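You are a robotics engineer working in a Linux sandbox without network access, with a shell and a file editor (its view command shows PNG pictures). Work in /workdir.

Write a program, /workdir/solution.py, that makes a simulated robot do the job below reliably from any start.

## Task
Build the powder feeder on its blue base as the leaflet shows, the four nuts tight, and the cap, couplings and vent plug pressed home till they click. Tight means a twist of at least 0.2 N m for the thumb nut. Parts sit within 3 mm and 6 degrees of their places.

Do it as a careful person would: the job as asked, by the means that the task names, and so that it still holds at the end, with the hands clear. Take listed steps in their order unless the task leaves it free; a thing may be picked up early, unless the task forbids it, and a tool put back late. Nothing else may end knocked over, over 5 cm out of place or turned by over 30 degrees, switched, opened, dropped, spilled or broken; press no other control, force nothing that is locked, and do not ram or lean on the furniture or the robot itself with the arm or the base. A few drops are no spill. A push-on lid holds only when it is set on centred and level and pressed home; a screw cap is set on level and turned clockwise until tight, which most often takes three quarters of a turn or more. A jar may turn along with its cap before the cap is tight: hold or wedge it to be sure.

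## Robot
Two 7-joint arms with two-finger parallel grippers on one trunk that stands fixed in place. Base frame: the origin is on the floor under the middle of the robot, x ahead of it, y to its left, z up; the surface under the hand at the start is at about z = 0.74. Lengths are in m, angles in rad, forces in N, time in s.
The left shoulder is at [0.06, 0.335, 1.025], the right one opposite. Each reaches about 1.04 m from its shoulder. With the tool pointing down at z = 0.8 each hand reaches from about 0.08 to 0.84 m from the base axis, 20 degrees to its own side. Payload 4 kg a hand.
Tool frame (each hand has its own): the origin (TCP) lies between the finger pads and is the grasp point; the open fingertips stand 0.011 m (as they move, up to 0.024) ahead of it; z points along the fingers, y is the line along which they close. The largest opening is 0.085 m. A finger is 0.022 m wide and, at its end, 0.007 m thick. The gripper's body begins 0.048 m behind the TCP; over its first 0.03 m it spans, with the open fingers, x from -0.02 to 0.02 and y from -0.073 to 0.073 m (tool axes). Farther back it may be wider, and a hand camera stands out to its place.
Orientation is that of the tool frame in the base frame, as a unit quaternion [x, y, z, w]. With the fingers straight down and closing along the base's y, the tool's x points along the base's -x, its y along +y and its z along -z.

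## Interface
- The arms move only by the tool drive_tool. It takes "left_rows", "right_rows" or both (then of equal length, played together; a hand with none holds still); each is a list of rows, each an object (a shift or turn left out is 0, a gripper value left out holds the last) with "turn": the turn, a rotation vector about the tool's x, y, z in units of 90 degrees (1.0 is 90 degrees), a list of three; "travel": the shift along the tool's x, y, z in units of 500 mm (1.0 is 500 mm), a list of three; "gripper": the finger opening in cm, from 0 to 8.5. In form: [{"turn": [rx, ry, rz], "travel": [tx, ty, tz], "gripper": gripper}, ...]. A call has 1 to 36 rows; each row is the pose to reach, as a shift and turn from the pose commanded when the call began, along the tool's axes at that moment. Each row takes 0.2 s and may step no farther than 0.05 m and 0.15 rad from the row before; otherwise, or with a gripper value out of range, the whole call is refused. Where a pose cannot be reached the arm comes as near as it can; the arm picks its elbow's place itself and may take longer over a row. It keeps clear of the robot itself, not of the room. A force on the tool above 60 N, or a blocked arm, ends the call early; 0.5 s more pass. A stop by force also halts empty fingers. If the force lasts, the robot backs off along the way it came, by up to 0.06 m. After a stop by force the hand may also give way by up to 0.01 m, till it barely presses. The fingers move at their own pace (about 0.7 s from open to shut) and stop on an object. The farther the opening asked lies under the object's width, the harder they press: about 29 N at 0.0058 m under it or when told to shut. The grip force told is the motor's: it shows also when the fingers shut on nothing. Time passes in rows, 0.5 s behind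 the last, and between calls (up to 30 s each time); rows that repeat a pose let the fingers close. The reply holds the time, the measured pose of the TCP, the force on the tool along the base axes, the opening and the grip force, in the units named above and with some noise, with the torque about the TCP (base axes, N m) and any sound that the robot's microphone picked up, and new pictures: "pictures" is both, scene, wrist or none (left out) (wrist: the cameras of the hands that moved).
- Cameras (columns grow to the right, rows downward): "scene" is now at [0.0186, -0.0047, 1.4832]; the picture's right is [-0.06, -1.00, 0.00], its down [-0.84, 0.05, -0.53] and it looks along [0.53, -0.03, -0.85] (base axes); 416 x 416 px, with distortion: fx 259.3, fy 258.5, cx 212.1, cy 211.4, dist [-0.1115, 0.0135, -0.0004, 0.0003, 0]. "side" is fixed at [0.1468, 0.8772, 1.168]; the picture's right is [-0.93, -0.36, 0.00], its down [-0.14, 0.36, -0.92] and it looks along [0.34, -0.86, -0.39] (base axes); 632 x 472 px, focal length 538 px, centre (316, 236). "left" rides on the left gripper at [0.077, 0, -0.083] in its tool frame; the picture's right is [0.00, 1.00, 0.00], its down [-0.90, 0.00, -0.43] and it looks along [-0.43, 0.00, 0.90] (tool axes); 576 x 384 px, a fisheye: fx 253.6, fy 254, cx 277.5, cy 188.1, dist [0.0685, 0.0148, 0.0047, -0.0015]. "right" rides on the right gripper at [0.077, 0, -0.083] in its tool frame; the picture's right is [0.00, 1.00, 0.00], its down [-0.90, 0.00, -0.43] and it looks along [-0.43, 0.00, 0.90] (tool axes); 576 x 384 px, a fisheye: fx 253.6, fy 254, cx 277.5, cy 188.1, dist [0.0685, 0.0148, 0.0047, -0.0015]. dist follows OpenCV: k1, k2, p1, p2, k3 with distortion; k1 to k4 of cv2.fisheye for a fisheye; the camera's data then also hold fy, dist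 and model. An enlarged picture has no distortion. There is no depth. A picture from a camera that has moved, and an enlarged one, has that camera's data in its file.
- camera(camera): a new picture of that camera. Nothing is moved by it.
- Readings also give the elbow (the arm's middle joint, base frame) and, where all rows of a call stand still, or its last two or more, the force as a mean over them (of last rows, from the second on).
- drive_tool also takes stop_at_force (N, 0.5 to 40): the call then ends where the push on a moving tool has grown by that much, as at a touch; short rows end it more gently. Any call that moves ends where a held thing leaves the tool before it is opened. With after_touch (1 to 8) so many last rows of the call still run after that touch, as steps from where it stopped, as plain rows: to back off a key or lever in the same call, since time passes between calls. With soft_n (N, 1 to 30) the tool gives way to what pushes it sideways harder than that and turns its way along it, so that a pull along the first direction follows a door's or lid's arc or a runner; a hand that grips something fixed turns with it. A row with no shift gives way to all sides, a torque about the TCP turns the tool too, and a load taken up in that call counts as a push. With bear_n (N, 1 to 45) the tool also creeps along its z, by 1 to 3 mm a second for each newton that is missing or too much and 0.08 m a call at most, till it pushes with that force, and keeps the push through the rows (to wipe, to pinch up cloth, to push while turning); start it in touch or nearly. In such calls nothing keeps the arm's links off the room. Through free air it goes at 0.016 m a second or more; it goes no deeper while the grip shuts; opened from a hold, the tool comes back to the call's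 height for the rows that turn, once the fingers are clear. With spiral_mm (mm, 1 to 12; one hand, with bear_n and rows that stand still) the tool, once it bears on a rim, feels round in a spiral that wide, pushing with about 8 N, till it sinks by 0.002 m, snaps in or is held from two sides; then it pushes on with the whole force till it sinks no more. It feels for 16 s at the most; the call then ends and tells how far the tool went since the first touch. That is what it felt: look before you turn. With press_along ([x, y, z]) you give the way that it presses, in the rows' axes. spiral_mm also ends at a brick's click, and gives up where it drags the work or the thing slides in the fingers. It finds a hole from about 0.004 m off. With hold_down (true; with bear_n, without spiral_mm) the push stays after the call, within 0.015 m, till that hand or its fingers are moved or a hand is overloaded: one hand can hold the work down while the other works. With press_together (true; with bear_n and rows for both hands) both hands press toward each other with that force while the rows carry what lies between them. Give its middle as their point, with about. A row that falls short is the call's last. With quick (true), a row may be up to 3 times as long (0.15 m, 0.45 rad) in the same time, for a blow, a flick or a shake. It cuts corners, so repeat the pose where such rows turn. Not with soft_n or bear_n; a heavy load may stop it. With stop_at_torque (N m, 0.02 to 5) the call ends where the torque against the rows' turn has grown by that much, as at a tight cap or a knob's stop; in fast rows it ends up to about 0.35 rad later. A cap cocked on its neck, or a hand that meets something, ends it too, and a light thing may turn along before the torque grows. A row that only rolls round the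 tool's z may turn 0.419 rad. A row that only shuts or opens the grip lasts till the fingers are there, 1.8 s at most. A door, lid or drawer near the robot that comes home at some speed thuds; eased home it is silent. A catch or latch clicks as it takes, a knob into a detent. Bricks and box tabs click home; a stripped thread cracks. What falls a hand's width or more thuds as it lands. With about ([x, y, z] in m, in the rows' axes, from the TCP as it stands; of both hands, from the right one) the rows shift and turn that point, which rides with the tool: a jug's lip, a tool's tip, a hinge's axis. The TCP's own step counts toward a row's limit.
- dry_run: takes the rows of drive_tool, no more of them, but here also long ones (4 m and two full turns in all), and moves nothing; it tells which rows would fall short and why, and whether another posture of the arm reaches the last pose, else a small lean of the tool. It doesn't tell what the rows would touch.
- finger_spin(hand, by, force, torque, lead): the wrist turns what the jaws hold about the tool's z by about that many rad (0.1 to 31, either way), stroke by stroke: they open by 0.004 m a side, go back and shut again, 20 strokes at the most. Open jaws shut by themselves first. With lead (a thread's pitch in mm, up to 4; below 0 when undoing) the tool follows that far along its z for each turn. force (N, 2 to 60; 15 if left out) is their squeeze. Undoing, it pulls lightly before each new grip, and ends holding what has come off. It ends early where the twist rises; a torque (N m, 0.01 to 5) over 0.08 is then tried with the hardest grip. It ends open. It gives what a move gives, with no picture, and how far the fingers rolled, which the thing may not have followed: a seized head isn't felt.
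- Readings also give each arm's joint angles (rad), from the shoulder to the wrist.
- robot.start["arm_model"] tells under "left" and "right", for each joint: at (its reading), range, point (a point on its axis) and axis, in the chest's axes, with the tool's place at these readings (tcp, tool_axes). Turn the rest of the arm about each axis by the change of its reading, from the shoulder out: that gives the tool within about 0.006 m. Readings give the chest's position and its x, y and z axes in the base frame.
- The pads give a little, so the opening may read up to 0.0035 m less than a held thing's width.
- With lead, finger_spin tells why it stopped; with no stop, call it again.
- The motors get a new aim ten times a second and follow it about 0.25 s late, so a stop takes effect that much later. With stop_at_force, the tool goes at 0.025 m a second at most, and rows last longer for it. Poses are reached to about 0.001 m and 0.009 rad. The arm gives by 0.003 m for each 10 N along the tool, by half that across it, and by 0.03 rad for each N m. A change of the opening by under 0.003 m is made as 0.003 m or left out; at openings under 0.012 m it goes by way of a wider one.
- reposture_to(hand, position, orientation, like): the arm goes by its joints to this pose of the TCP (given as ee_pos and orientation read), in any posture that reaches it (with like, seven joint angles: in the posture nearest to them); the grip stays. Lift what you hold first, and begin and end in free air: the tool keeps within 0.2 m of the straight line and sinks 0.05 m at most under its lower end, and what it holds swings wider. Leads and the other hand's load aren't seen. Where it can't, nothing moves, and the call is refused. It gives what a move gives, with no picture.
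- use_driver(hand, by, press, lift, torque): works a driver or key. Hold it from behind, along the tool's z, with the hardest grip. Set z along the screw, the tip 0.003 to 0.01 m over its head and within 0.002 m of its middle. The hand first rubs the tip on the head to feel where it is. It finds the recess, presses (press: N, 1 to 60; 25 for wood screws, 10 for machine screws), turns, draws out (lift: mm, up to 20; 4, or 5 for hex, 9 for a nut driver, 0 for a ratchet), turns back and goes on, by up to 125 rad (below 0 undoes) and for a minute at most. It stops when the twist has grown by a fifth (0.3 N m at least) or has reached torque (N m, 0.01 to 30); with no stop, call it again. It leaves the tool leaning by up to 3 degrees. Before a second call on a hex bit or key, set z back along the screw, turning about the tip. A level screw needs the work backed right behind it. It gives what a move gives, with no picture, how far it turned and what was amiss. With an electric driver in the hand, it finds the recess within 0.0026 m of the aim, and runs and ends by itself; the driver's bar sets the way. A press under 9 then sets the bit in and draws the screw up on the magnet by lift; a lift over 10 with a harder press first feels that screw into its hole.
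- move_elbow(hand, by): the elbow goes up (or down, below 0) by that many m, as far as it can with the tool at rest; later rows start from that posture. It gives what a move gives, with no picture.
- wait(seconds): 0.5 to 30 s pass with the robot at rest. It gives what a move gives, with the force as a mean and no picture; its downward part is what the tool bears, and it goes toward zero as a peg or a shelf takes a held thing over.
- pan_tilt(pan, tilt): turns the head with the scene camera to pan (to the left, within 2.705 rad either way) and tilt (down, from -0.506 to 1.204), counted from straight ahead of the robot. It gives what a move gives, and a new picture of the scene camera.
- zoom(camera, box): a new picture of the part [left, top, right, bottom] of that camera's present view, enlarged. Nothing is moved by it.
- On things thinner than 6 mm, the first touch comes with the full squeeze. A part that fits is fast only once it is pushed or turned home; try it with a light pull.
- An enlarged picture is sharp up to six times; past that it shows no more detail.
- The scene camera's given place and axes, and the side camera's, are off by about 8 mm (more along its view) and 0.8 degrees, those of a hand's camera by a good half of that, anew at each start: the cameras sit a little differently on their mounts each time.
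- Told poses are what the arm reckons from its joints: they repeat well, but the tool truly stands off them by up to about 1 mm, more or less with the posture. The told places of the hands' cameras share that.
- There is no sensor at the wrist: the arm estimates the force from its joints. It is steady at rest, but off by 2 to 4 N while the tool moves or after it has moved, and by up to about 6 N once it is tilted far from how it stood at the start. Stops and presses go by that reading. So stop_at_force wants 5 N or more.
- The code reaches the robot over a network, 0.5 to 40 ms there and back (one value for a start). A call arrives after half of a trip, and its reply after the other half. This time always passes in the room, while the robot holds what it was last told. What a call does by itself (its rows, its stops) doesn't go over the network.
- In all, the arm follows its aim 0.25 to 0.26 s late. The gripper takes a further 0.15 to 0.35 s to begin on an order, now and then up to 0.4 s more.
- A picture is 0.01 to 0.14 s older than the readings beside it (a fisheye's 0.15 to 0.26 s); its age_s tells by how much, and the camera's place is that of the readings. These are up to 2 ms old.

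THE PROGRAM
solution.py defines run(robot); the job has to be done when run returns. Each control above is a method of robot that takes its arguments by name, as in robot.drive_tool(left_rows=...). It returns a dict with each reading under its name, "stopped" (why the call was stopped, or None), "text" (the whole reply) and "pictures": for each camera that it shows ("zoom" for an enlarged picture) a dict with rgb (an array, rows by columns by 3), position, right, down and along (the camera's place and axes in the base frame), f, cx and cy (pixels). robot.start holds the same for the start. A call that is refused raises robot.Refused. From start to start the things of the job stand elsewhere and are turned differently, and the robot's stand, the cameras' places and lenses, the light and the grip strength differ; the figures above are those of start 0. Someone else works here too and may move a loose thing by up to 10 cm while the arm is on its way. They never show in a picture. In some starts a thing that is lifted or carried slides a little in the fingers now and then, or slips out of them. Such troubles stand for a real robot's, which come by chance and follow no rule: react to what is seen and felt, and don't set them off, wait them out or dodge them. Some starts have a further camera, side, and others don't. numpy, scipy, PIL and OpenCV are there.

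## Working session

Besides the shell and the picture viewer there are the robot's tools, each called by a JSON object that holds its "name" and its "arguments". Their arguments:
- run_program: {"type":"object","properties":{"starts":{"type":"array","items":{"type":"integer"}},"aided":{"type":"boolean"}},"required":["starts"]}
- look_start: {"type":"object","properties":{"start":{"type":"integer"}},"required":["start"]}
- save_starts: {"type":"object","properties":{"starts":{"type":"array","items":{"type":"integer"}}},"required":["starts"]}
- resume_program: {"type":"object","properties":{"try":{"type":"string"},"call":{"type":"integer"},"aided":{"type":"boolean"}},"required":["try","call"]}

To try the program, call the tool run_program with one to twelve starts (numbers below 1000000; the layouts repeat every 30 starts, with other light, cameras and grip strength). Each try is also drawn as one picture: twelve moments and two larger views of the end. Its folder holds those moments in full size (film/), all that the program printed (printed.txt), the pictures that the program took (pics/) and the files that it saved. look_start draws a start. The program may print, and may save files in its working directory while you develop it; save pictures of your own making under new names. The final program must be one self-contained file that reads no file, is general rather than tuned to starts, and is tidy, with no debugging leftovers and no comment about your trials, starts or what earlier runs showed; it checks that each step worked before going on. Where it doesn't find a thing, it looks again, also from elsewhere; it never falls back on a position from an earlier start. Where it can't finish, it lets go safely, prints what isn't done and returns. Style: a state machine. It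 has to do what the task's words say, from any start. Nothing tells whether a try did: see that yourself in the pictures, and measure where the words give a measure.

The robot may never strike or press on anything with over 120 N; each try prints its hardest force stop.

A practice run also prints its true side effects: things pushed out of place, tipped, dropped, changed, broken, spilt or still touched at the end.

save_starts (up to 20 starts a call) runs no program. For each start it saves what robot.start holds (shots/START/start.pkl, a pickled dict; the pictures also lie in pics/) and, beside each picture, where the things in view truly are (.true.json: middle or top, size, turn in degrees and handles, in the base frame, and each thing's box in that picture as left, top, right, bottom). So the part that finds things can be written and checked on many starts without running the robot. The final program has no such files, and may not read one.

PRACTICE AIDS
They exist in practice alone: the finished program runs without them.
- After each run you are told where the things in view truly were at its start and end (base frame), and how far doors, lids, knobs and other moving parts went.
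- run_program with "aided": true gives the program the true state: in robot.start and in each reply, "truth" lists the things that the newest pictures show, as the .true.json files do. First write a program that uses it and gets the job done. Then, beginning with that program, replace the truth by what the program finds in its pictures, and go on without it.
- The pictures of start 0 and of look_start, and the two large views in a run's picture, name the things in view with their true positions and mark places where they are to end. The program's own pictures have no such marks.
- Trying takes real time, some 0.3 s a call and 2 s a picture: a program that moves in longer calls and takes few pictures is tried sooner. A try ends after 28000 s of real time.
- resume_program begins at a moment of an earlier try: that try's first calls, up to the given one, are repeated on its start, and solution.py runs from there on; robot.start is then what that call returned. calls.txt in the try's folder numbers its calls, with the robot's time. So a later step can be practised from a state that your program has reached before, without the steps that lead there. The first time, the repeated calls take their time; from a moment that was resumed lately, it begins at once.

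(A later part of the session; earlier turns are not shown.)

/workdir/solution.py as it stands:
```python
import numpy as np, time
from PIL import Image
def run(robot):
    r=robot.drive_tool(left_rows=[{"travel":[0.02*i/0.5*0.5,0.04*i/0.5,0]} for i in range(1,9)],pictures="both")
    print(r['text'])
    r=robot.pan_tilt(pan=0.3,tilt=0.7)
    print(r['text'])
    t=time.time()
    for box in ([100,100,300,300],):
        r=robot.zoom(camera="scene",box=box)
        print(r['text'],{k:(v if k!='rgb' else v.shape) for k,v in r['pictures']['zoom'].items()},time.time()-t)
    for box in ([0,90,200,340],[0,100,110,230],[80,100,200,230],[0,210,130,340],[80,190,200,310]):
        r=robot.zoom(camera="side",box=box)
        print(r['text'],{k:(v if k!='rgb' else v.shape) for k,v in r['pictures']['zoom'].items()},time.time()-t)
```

```bash
cd /workdir; ls -R runs/003_start0; cat runs/003_start0/calls.txt; head -c 1500 runs/003_start0/printed.txt
```

```text
runs/003_start0:
calls.txt
film
film.png
pics
printed.txt
solution.py

runs/003_start0/film:
00_0s.png
01_0s.png
02_3s.png
03_3s.png
04_3s.png
05_3s.png
06_4s.png
07_4s.png
08_4s.png
09_4s.png
10_4s.png
11_4s.png

runs/003_start0/pics:
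000_left.json
000_left.png
000_right.json
000_right.png
000_scene.json
000_scene.png
000_side.json
000_side.png
001_left.json
001_left.png
001_scene.json
001_scene.png
002_scene.json
002_scene.png
003_zoom.json
003_zoom.png
004_zoom.json
004_zoom.png
005_zoom.json
005_zoom.png
006_zoom.json
006_zoom.png
007_zoom.json
007_zoom.png
008_zoom.json
008_zoom.png
1 2.7 s drive_tool
2 4.0 s pan_tilt
3 4.0 s zoom
4 4.0 s zoom
5 4.0 s zoom
6 4.0 s zoom
7 4.0 s zoom
8 4.1 s zoom
time: 2.7
left_ee_pos: [0.3627, 0.4434, 1.0413]
left_orientation: [-0.001, 1.0, -0.002, 0.002]
left_wrist_force: [0.5, -0.1, -0.8]
left_ft_torque: [0.0, 0.18, 0.04]
left_grip_width: 0.0852
left_grasp_force: 0.1
left_joint angles: [-1.517, 0.368, -1.513, 1.794, 0.374, 1.339, 3.061]
left_elbow: [0.0559, 0.476, 1.4199]
right_ee_pos: [0.4531, -0.2993, 1.0562]
right_orientation: [-0.002, 1.0, 0.001, 0.001]
right_wrist_force: [-0.7, -0.5, 0.4]
right_ft_torque: [0.09, -0.06, 0.04]
right_grip_width: 0.0852
right_grasp_force: 0.1
right_joint angles: [-0.801, 0.621, -1.511, 1.56, 0.621, 1.541, 2.428]
right_elbow: [0.2191, -0.51, 1.37]
left joints allow a turn about the tool's z of: [0.873, -6.283]
chest position: [-0.0001, 0.0, 1.0246]
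chest axes: [[1.0, 0.0, 0.0], [0.0, 1.0, 0.0], [0.0, 0.0, 1.0]]
head pan, tilt: [-0.063, 1.007]
time: 4.0
left_ee_pos: [0.3627, 0.4435, 1.0411]
left_orientation: [-0.001, 1.0, 0.0, 0.0]
left_wrist_force: [-0.1, -0.2, -0.4]
left_ft_torque: [0.01, 0.06, 0.12]
left_grip_width: 0.0852
left_grasp_force: 0.1
left_joint angles: [-1.508, 0.365, -1.504, 1.792, 0.375, 1.34, 3.06]
left_elbow: [0.0578, 0.4749, 1.4201]
right_ee_pos: [0.4531, -0.2995, 1.0562]
right_orientation: [-0.002, 1.0, 0.001, 0.001]
right_wrist_force: [-1.0, -0.5, 0.1]
right_ft_torque: [0.1, -0.09, 0.03]
right_grip_width: 0.0852
right_grasp_force: 0.0
right_joint angles: [-0.801, 0.621, -1.511, 1.562, 0.621, 1.541, 2.429]
right_elbow: [0.219, -0.5099, 1.3711]
chest position: [-0.0001, 0.0, 1.024
```

View /workdir/runs/003_start0/pics/003_zoom.png

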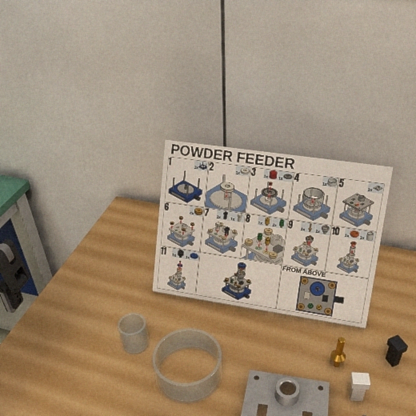

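View /workdir/runs/003_start0/pics/004_zoom.png

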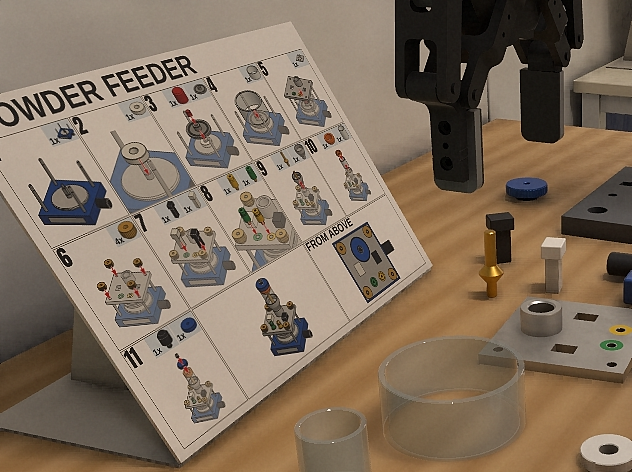

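```bash
mkdir -p /workdir/dev; cd /workdir; cat > dev/lib0.py <<'E'
import numpy as np, time, math
from scipy.spatial.transform import Rotation as Rot
from PIL import Image
DOWN=np.diag([-1.,1,-1])
CAM_AT=np.array([0.077,0,-0.083])
def rz(a): return Rot.from_rotvec([0,0,a]).as_matrix()
def rot(v): return Rot.from_rotvec(v).as_matrix()
class Bot:
    def __init__(s,robot):
        s.r=robot; s.last=robot.start
        s.cmd={h:s.meas(h) for h in('left','right')}
    def meas(s,h):
        return np.array(s.last[h+'_ee_pos']),Rot.from_quat(s.last[h+'_orientation']).as_matrix()
    def go(s,h,p,R=None,grip=None,step=0.045,astep=0.14,hold=0,**kw):
        p0,R0=s.cmd[h]
        p=np.array(p0 if p is None else p,float); R=R0 if R is None else R
        d=R0.T@(p-p0); w=Rot.from_matrix(R0.T@R).as_rotvec()
        n=max(1,int(np.ceil(max(np.linalg.norm(d)/step,np.linalg.norm(w)/astep))))
        if n+hold>36:
            s.go(h,p0+R0@d/2,R0@rot(w/2),grip,step,astep,**kw)
            return s.go(h,p,R,grip,step,astep,hold,**kw)
        rows=[]
        for i in list(range(1,n+1))+[n]*hold:
            row={'travel':(d*i/n/0.5).tolist(),'turn':(w*i/n/(np.pi/2)).tolist()}
            if grip is not None: row['gripper']=grip*100
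            rows.append(row)
        s.last=s.r.drive_tool(**{h+'_rows':rows},**kw)
        s.cmd[h]=(p,R)
        if s.last['stopped'] or 'bear_n' in kw or 'soft_n' in kw:
            s.cmd[h]=s.meas(h)
        return s.last
    def look(s,h,cam,target,yaw=0):
        "put the camera at cam looking at target"
        a=np.array(target,float)-cam; a/=np.linalg.norm(a)
        r=np.array([-np.sin(yaw),np.cos(yaw),0]); r-=a*(r@a); r/=np.linalg.norm(r)
        d=np.cross(a,r)
        C=np.array([r,d,a]).T
        t=np.arctan2(.431,.9023)
        Ct=np.array([[0,1,0],[-np.cos(t),0,-np.sin(t)],[-np.sin(t),0,np.cos(t)]]).T
        R=C@Ct.T
        return s.go(h,np.array(cam)-R@CAM_AT,R)
def proj(c,P):
    P=np.atleast_2d(P)-c['position']
    x,y,z=P@c['right'],P@c['down'],P@c['along']
    m=c.get('model')
    if m=='fisheye':
        r=np.hypot(x,y)+1e-12; t=np.arctan2(r,z); k=c['dist']
        td=t*(1+k[0]*t**2+k[1]*t**4+k[2]*t**6+k[3]*t**8)
        u,v=x/r*td,y/r*td
    elif m=='radial':
        u,v=x/z,y/z; k=c['dist']; r2=u*u+v*v; g=1+k[0]*r2+k[1]*r2**2+k[4]*r2**3
        u,v=u*g+2*k[2]*u*v+k[3]*(r2+2*u*u),v*g+k[2]*(r2+2*v*v)+2*k[3]*u*v
    else: u,v=x/z,y/z
    return np.stack([c['cx']+c['f']*u,c['cy']+c.get('fy',c['f'])*v],-1)
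E
cat dev/lib0.py > solution.py; cat >> solution.py <<'E'
def run(robot):
    b=Bot(robot)
    b.go('left',[0.40,0.24,1.10])
    b.look('left',np.array([0.48,0.24,1.08]),[0.78,0.24,0.85])
    r=robot.camera(camera='left')
    for box in ([130,60,430,320],):
        r=robot.zoom(camera="left",box=box)
    for y in (90,150,210):
        for x in (140,230,320):
            r=robot.zoom(camera="left",box=[x,y,x+120,y+80])
E
```

```text
(no output)
```

{"name": "run_program", "arguments": {"starts": [0]}}

```text
start 0: the program ran to its end; ended at 3 s after 13 calls; force stops 0; side effects: none; picture: runs/004_start0/film.png
truly, at the start (base frame, m): feeder drive base middle [0.418, -0.099, 0.793], turned 4.0 degrees; glide ring middle [0.378, 0.251, 0.745], turned 87.0 degrees; metering disc middle [0.336, 0.384, 0.749], turned -155.0 degrees; chamber ring middle [0.514, 0.247, 0.766], turned 96.0 degrees; chamber cover middle [0.484, 0.071, 0.756], turned -84.0 degrees; white spreader shoe middle [0.549, -0.036, 0.767], turned 12.0 degrees; black suction shoe middle [0.638, -0.089, 0.767], turned 132.0 degrees; hopper funnel middle [0.579, -0.536, 0.768], turned 176.0 degrees; stirrer cone middle [0.603, 0.004, 0.776], turned -147.0 degrees; sight tube middle [0.547, 0.363, 0.768], turned -105.0 degrees; powder sieve middle [0.457, -0.507, 0.75], turned -44.0 degrees; hopper lid middle [0.711, -0.313, 0.75], turned 27.0 degrees; red hub cap middle [0.31, 0.04, 0.747], turned -86.0 degrees; thumb nut middle [0.47, -0.305, 0.747], turned -135.0 degrees; thumb nut middle [0.307, -0.241, 0.747], turned 141.0 degrees; thumb nut middle [0.289, -0.161, 0.747], turned -4.0 degrees
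truly, at the end (base frame, m): feeder drive base middle [0.418, -0.099, 0.793], turned 4.0 degrees; glide ring middle [0.378, 0.251, 0.745], turned 87.0 degrees; metering disc middle [0.336, 0.384, 0.749], turned -155.0 degrees; chamber ring middle [0.514, 0.247, 0.766], turned 96.0 degrees; chamber cover middle [0.484, 0.071, 0.756], turned -84.0 degrees; white spreader shoe middle [0.549, -0.036, 0.767], turned 12.0 degrees; black suction shoe middle [0.638, -0.089, 0.767], turned 132.0 degrees; hopper funnel middle [0.579, -0.536, 0.768], turned 176.0 degrees; stirrer cone middle [0.603, 0.004, 0.776], turned -147.0 degrees; sight tube middle [0.547, 0.363, 0.768], turned -105.0 degrees; powder sieve middle [0.457, -0.507, 0.75], turned -44.0 degrees; hopper lid middle [0.711, -0.313, 0.75], turned 27.0 degrees; red hub cap middle [0.31, 0.04, 0.747], turned -86.0 degrees; thumb nut middle [0.47, -0.305, 0.747], turned -135.0 degrees; thumb nut middle [0.307, -0.241, 0.747], turned 141.0 degrees; thumb nut middle [0.289, -0.161, 0.747], turned -4.0 degrees
```

```bash
cd /workdir; cat > dev/mont.py <<'E'
import sys
from PIL import Image, ImageDraw
# usage: mont.py out cols scale files...
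out,cols,sc=sys.argv[1],int(sys.argv[2]),float(sys.argv[3]); fs=sys.argv[4:]
ims=[Image.open(f).convert('RGB') for f in fs]
ims=[i.resize((int(i.width*sc),int(i.height*sc)),Image.LANCZOS) for i in ims]
w=max(i.width for i in ims);h=max(i.height for i in ims)
W=Image.new('RGB',(w*cols,h*((len(ims)+cols-1)//cols)))
for k,(i,f) in enumerate(zip(ims,fs)):
    ImageDraw.Draw(i).text((3,3),f.split('/')[-1][:-4],fill=(255,255,0))
    W.paste(i,(w*(k%cols),h*(k//cols)))
W.save(out)
E
ls runs/004_start0/pics; python3 dev/mont.py /tmp/m.png 3 1 runs/004_start0/pics/00[3-9]_zoom.png runs/004_start0/pics/01*_zoom.png
```

```text
000_left.json
000_left.png
000_right.json
000_right.png
000_scene.json
000_scene.png
000_side.json
000_side.png
003_left.json
003_left.png
004_zoom.json
004_zoom.png
005_zoom.json
005_zoom.png
006_zoom.json
006_zoom.png
007_zoom.json
007_zoom.png
008_zoom.json
008_zoom.png
009_zoom.json
009_zoom.png
010_zoom.json
010_zoom.png
011_zoom.json
011_zoom.png
012_zoom.json
012_zoom.png
013_zoom.json
013_zoom.png
```

View /tmp/m.png

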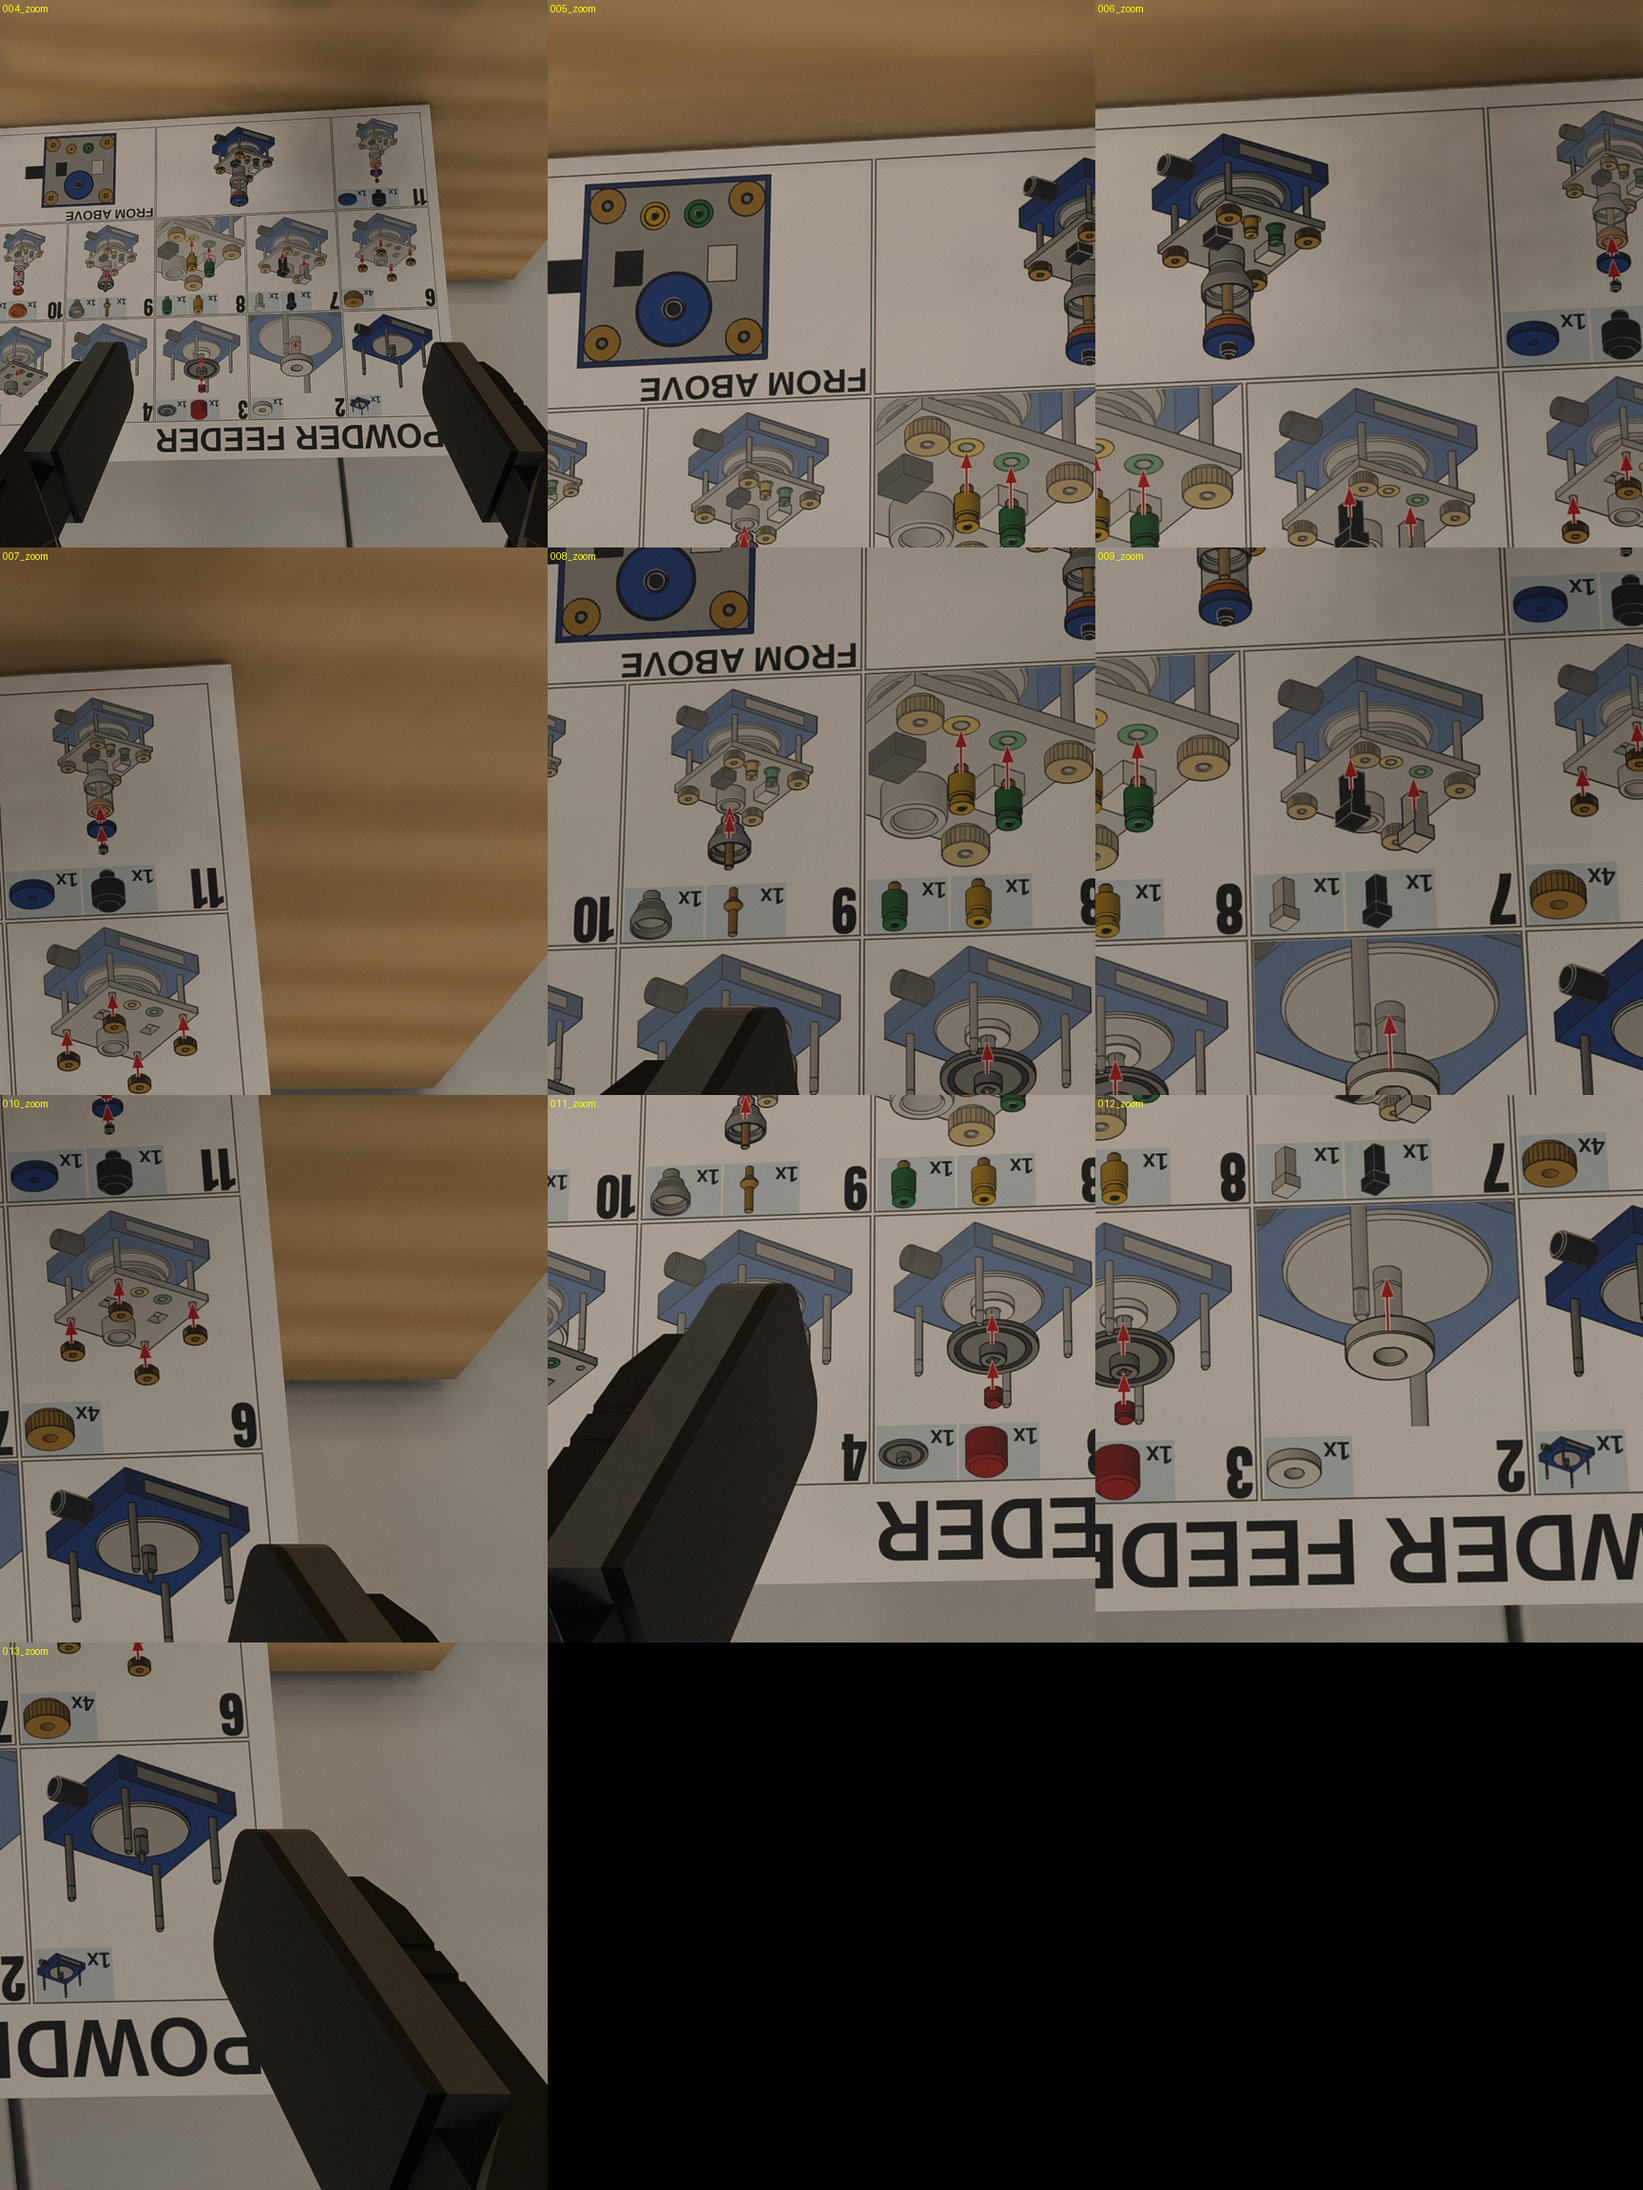

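```bash
cd /workdir
cat dev/lib0.py > solution.py; cat >> solution.py <<'E'
import pickle
def zoom_at(robot,cam,c,P,half):
    u=proj(c,P)[0]; d=np.linalg.norm(np.array(P)-c['position']); h=half/d*c['f']
    W,H=c['rgb'].shape[1],c['rgb'].shape[0]
    box=[max(0,u[0]-h),max(0,u[1]-h),min(W,u[0]+h),min(H,u[1]+h)]
    return robot.zoom(camera=cam,box=[int(x) for x in box])
def run(robot):
    b=Bot(robot); out={}
    T={}
    for t in robot.start['truth']:
        T.setdefault(t['name'],t)
    print([ (t['name']) for t in robot.start['truth']])
    T['green']={'centre':[0.29,-0.2,0.75],'size':[.05]*3}
    T['yellow']={'centre':[0.33,-0.45,0.75],'size':[.05]*3}
    T['vent']={'centre':[0.44,-0.375,0.75],'size':[.05]*3}
    T['rack']={'centre':[0.565,-0.31,0.76],'size':[.22]*3}
    for n,t in T.items():
        P=np.array(t['centre']); h='left' if P[1]>0.05 else 'right'
        s=max(t['size'])*0.65+0.003
        for k,(off) in enumerate([(-0.005,0,0.20),(-0.14,0,0.15)]):
            if k==0 and n in('rack','feeder drive base'): off=(-0.005,0,0.25)
            if k==1 and n in('rack','feeder drive base'): off=(-0.18,0,0.2)
            cam=P+off
            if k==0:
                # tool down
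                b.go(h,cam-DOWN@CAM_AT+[0,0,0.04],DOWN)
            else:
                cam[2]=max(cam[2],0.95)
                b.look(h,cam,P)
            r=robot.camera(camera=h); c=r['pictures'][h]
            r=zoom_at(robot,h,c,P,s)
            print(n,k,[(t['name'],t['centre'],t['size'],t['yaw'],t['tilt']) for t in r.get('truth',[])])
            out[n,k]=(r['pictures']['zoom'],r.get('truth'),b.meas(h))
            Image.fromarray(r['pictures']['zoom']['rgb']).save(f'z_{n.replace(" ","_")}_{k}.png')
        p,R=b.cmd[h]; b.go(h,[p[0],p[1],0.98],DOWN)
        if h=='left': b.go(h,[0.42,0.3,1.0],DOWN)
        else: b.go(h,[0.42,-0.3,1.0],DOWN)
    pickle.dump(out,open('survey.pkl','wb'))
E
```

```text
(no output)
```

{"name": "run_program", "arguments": {"starts": [0], "aided": true}}

```text
start 0: the program ran to its end; ended at 131 s after 144 calls; force stops 0; side effects: none; picture: runs/005_start0/film.png
truly, at the start (base frame, m): feeder drive base middle [0.418, -0.099, 0.793], turned 4.0 degrees; glide ring middle [0.378, 0.251, 0.745], turned 87.0 degrees; metering disc middle [0.336, 0.384, 0.749], turned -155.0 degrees; chamber ring middle [0.514, 0.247, 0.766], turned 96.0 degrees; chamber cover middle [0.484, 0.071, 0.756], turned -84.0 degrees; white spreader shoe middle [0.549, -0.036, 0.767], turned 12.0 degrees; black suction shoe middle [0.638, -0.089, 0.767], turned 132.0 degrees; hopper funnel middle [0.579, -0.536, 0.768], turned 176.0 degrees; stirrer cone middle [0.603, 0.004, 0.776], turned -147.0 degrees; sight tube middle [0.547, 0.363, 0.768], turned -105.0 degrees; powder sieve middle [0.457, -0.507, 0.75], turned -44.0 degrees; hopper lid middle [0.711, -0.313, 0.75], turned 27.0 degrees; red hub cap middle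 [0.31, 0.04, 0.747], turned -86.0 degrees; thumb nut middle [0.47, -0.305, 0.747], turned -135.0 degrees; thumb nut middle [0.307, -0.241, 0.747], turned 141.0 degrees; thumb nut middle [0.289, -0.161, 0.747], turned -4.0 degrees
truly, at the end (base frame, m): feeder drive base middle [0.418, -0.099, 0.793], turned 4.0 degrees; glide ring middle [0.378, 0.251, 0.745], turned 87.0 degrees; metering disc middle [0.336, 0.384, 0.749], turned -155.0 degrees; chamber ring middle [0.514, 0.247, 0.766], turned 96.0 degrees; chamber cover middle [0.484, 0.071, 0.756], turned -84.0 degrees; white spreader shoe middle [0.549, -0.036, 0.767], turned 12.0 degrees; black suction shoe middle [0.638, -0.089, 0.767], turned 132.0 degrees; hopper funnel middle [0.579, -0.536, 0.768], turned 176.0 degrees; stirrer cone middle [0.603, 0.004, 0.776], turned -147.0 degrees; sight tube middle [0.547, 0.363, 0.768], turned -105.0 degrees; powder sieve middle [0.457, -0.507, 0.75], turned -44.0 degrees; hopper lid middle [0.711, -0.313, 0.75], turned 27.0 degrees; red hub cap middle [0.31, 0.04, 0.747], turned -86.0 degrees; thumb nut middle [0.47, -0.305, 0.747], turned -135.0 degrees; thumb nut middle [0.307, -0.241, 0.747], turned 141.0 degrees; thumb nut middle [0.289, -0.161, 0.747], turned -4.0 degrees
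1, 0.747], [0.028, 0.028, 0.015], 141.0, 0), ('thumb nut', [0.289, -0.161, 0.747], [0.028, 0.028, 0.015], -4.0, 0)]
rack 0 [('feeder drive base', [0.418, -0.099, 0.793], [0.18, 0.144, 0.107], 4.0, 0), ('glide ring', [0.378, 0.251, 0.745], [0.044, 0.044, 0.01], 87.0, 0), ('metering disc', [0.336, 0.384, 0.749], [0.092, 0.092, 0.019], -155.0, 0), ('chamber ring', [0.514, 0.247, 0.766], [0.116, 0.116, 0.052], 96.0, 0), ('chamber cover', [0.484, 0.071, 0.756], [0.136, 0.136, 0.032], -84.0, 0), ('white spreader shoe', [0.549, -0.036, 0.767], [0.022, 0.028, 0.055], 12.0, 0), ('black suction shoe', [0.638, -0.089, 0.767], [0.022, 0.028, 0.055], 132.0, 0), ('hopper funnel', [0.579, -0.536, 0.768], [0.058, 0.058, 0.056], 176.0, 0), ('stirrer cone', [0.603, 0.004, 0.776], [0.026, 0.026, 0.073], -147.0, 0), ('sight tube', [0.547, 0.363, 0.768], [0.05, 0.05, 0.056], -105.0, 0), ('powder sieve', [0.457, -0.507, 0.75], [0.052, 0.052, 0.02], -44.0, 0), ('hopper lid', [0.711, -0.313, 0.75], [0.056, 0.056, 0.02], 27.0, 0), ('red hub cap', [0.31, 0.04, 0.747], [0.018, 0.018, 0.014], -86.0, 0), ('thumb nut', [0.47, -0.305, 0.747], [0.028, 0.028, 0.015], -135.0, 0), ('thumb nut', [0.307, -0.241, 0.747], [0.028, 0.028, 0.015], 141.0, 0), ('thumb nut', [0.289, -0.161, 0.747], [0.028, 0.028, 0.015], -4.0, 0)]
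rack 1 [('feeder drive base', [0.418, -0.099, 0.793], [0.18, 0.144, 0.107], 4.0, 0), ('glide ring', [0.378, 0.251, 0.745], [0.044, 0.044, 0.01], 87.0, 0), ('metering disc', [0.336, 0.384, 0.749], [0.092, 0.092, 0.019], -155.0, 0), ('chamber ring', [0.514, 0.247, 0.766], [0.116, 0.116, 0.052], 96.0, 0), ('chamber cover', [0.484, 0.071, 0.756], [0.136, 0.136, 0.032], -84.0, 0), ('white spreader shoe', [0.549, -0.036, 0.767], [0.022, 0.028, 0.055], 12.0, 0), ('black suction shoe', [0.638, -0.089, 0.767], [0.022, 0.028, 0.055], 132.0, 0), ('hopper funnel', [0.579, -0.536, 0.768], [0.058, 0.058, 0.056], 176.0, 0), ('stirrer cone', [0.603, 0.004, 0.776], [0.026, 0.026, 0.073], -147.0, 0), ('sight tube', [0.547, 0.363, 0.768], [0.05, 0.05, 0.056], -105.0, 0), ('powder sieve', [0.457, -0.507, 0.75], [0.052, 0.052, 0.02], -44.0, 0), ('hopper lid', [0.711, -0.313, 0.75], [0.056, 0.056, 0.02], 27.0, 0), ('red hub cap', [0.31, 0.04, 0.747], [0.018, 0.018, 0.014], -86.0, 0), ('thumb nut', [0.47, -0.305, 0.747], [0.028, 0.028, 0.015], -135.0, 0), ('thumb nut', [0.307, -0.241, 0.747], [0.028, 0.028, 0.015], 141.0, 0), ('thumb nut', [0.289, -0.161, 0.747], [0.028, 0.028, 0.015], -4.0, 0)]
```

```bash
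cd /workdir; ls runs; ls runs/005*
```

```text
003_start0
004_start0
005_start0
calls.txt
film
film.png
pics
printed.txt
solution.py
survey.pkl
z_black_suction_shoe_0.png
z_black_suction_shoe_1.png
z_chamber_cover_0.png
z_chamber_cover_1.png
z_chamber_ring_0.png
z_chamber_ring_1.png
z_feeder_drive_base_0.png
z_feeder_drive_base_1.png
z_glide_ring_0.png
z_glide_ring_1.png
z_green_0.png
z_green_1.png
z_hopper_funnel_0.png
z_hopper_funnel_1.png
z_hopper_lid_0.png
z_hopper_lid_1.png
z_metering_disc_0.png
z_metering_disc_1.png
z_powder_sieve_0.png
z_powder_sieve_1.png
z_rack_0.png
z_rack_1.png
z_red_hub_cap_0.png
z_red_hub_cap_1.png
z_sight_tube_0.png
z_sight_tube_1.png
z_stirrer_cone_0.png
z_stirrer_cone_1.png
z_thumb_nut_0.png
z_thumb_nut_1.png
z_vent_0.png
z_vent_1.png
z_white_spreader_shoe_0.png
z_white_spreader_shoe_1.png
z_yellow_0.png
z_yellow_1.png
```

```bash
cd /workdir; cd runs/005_start0; python3 ../../dev/mont.py /tmp/m.png 3 1 z_feeder*_?.png z_metering*_1.png z_chamber_cover*.png z_metering*_0.png; python3 ../../dev/mont.py /tmp/m2.png 6 0.52 z_glide* z_chamber_ring* z_red* z_thumb* z_white* z_black* z_hopper* z_stirrer* z_sight* z_powder* z_green* z_yellow* z_vent* z_rack*
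```

```text
(no output)
```

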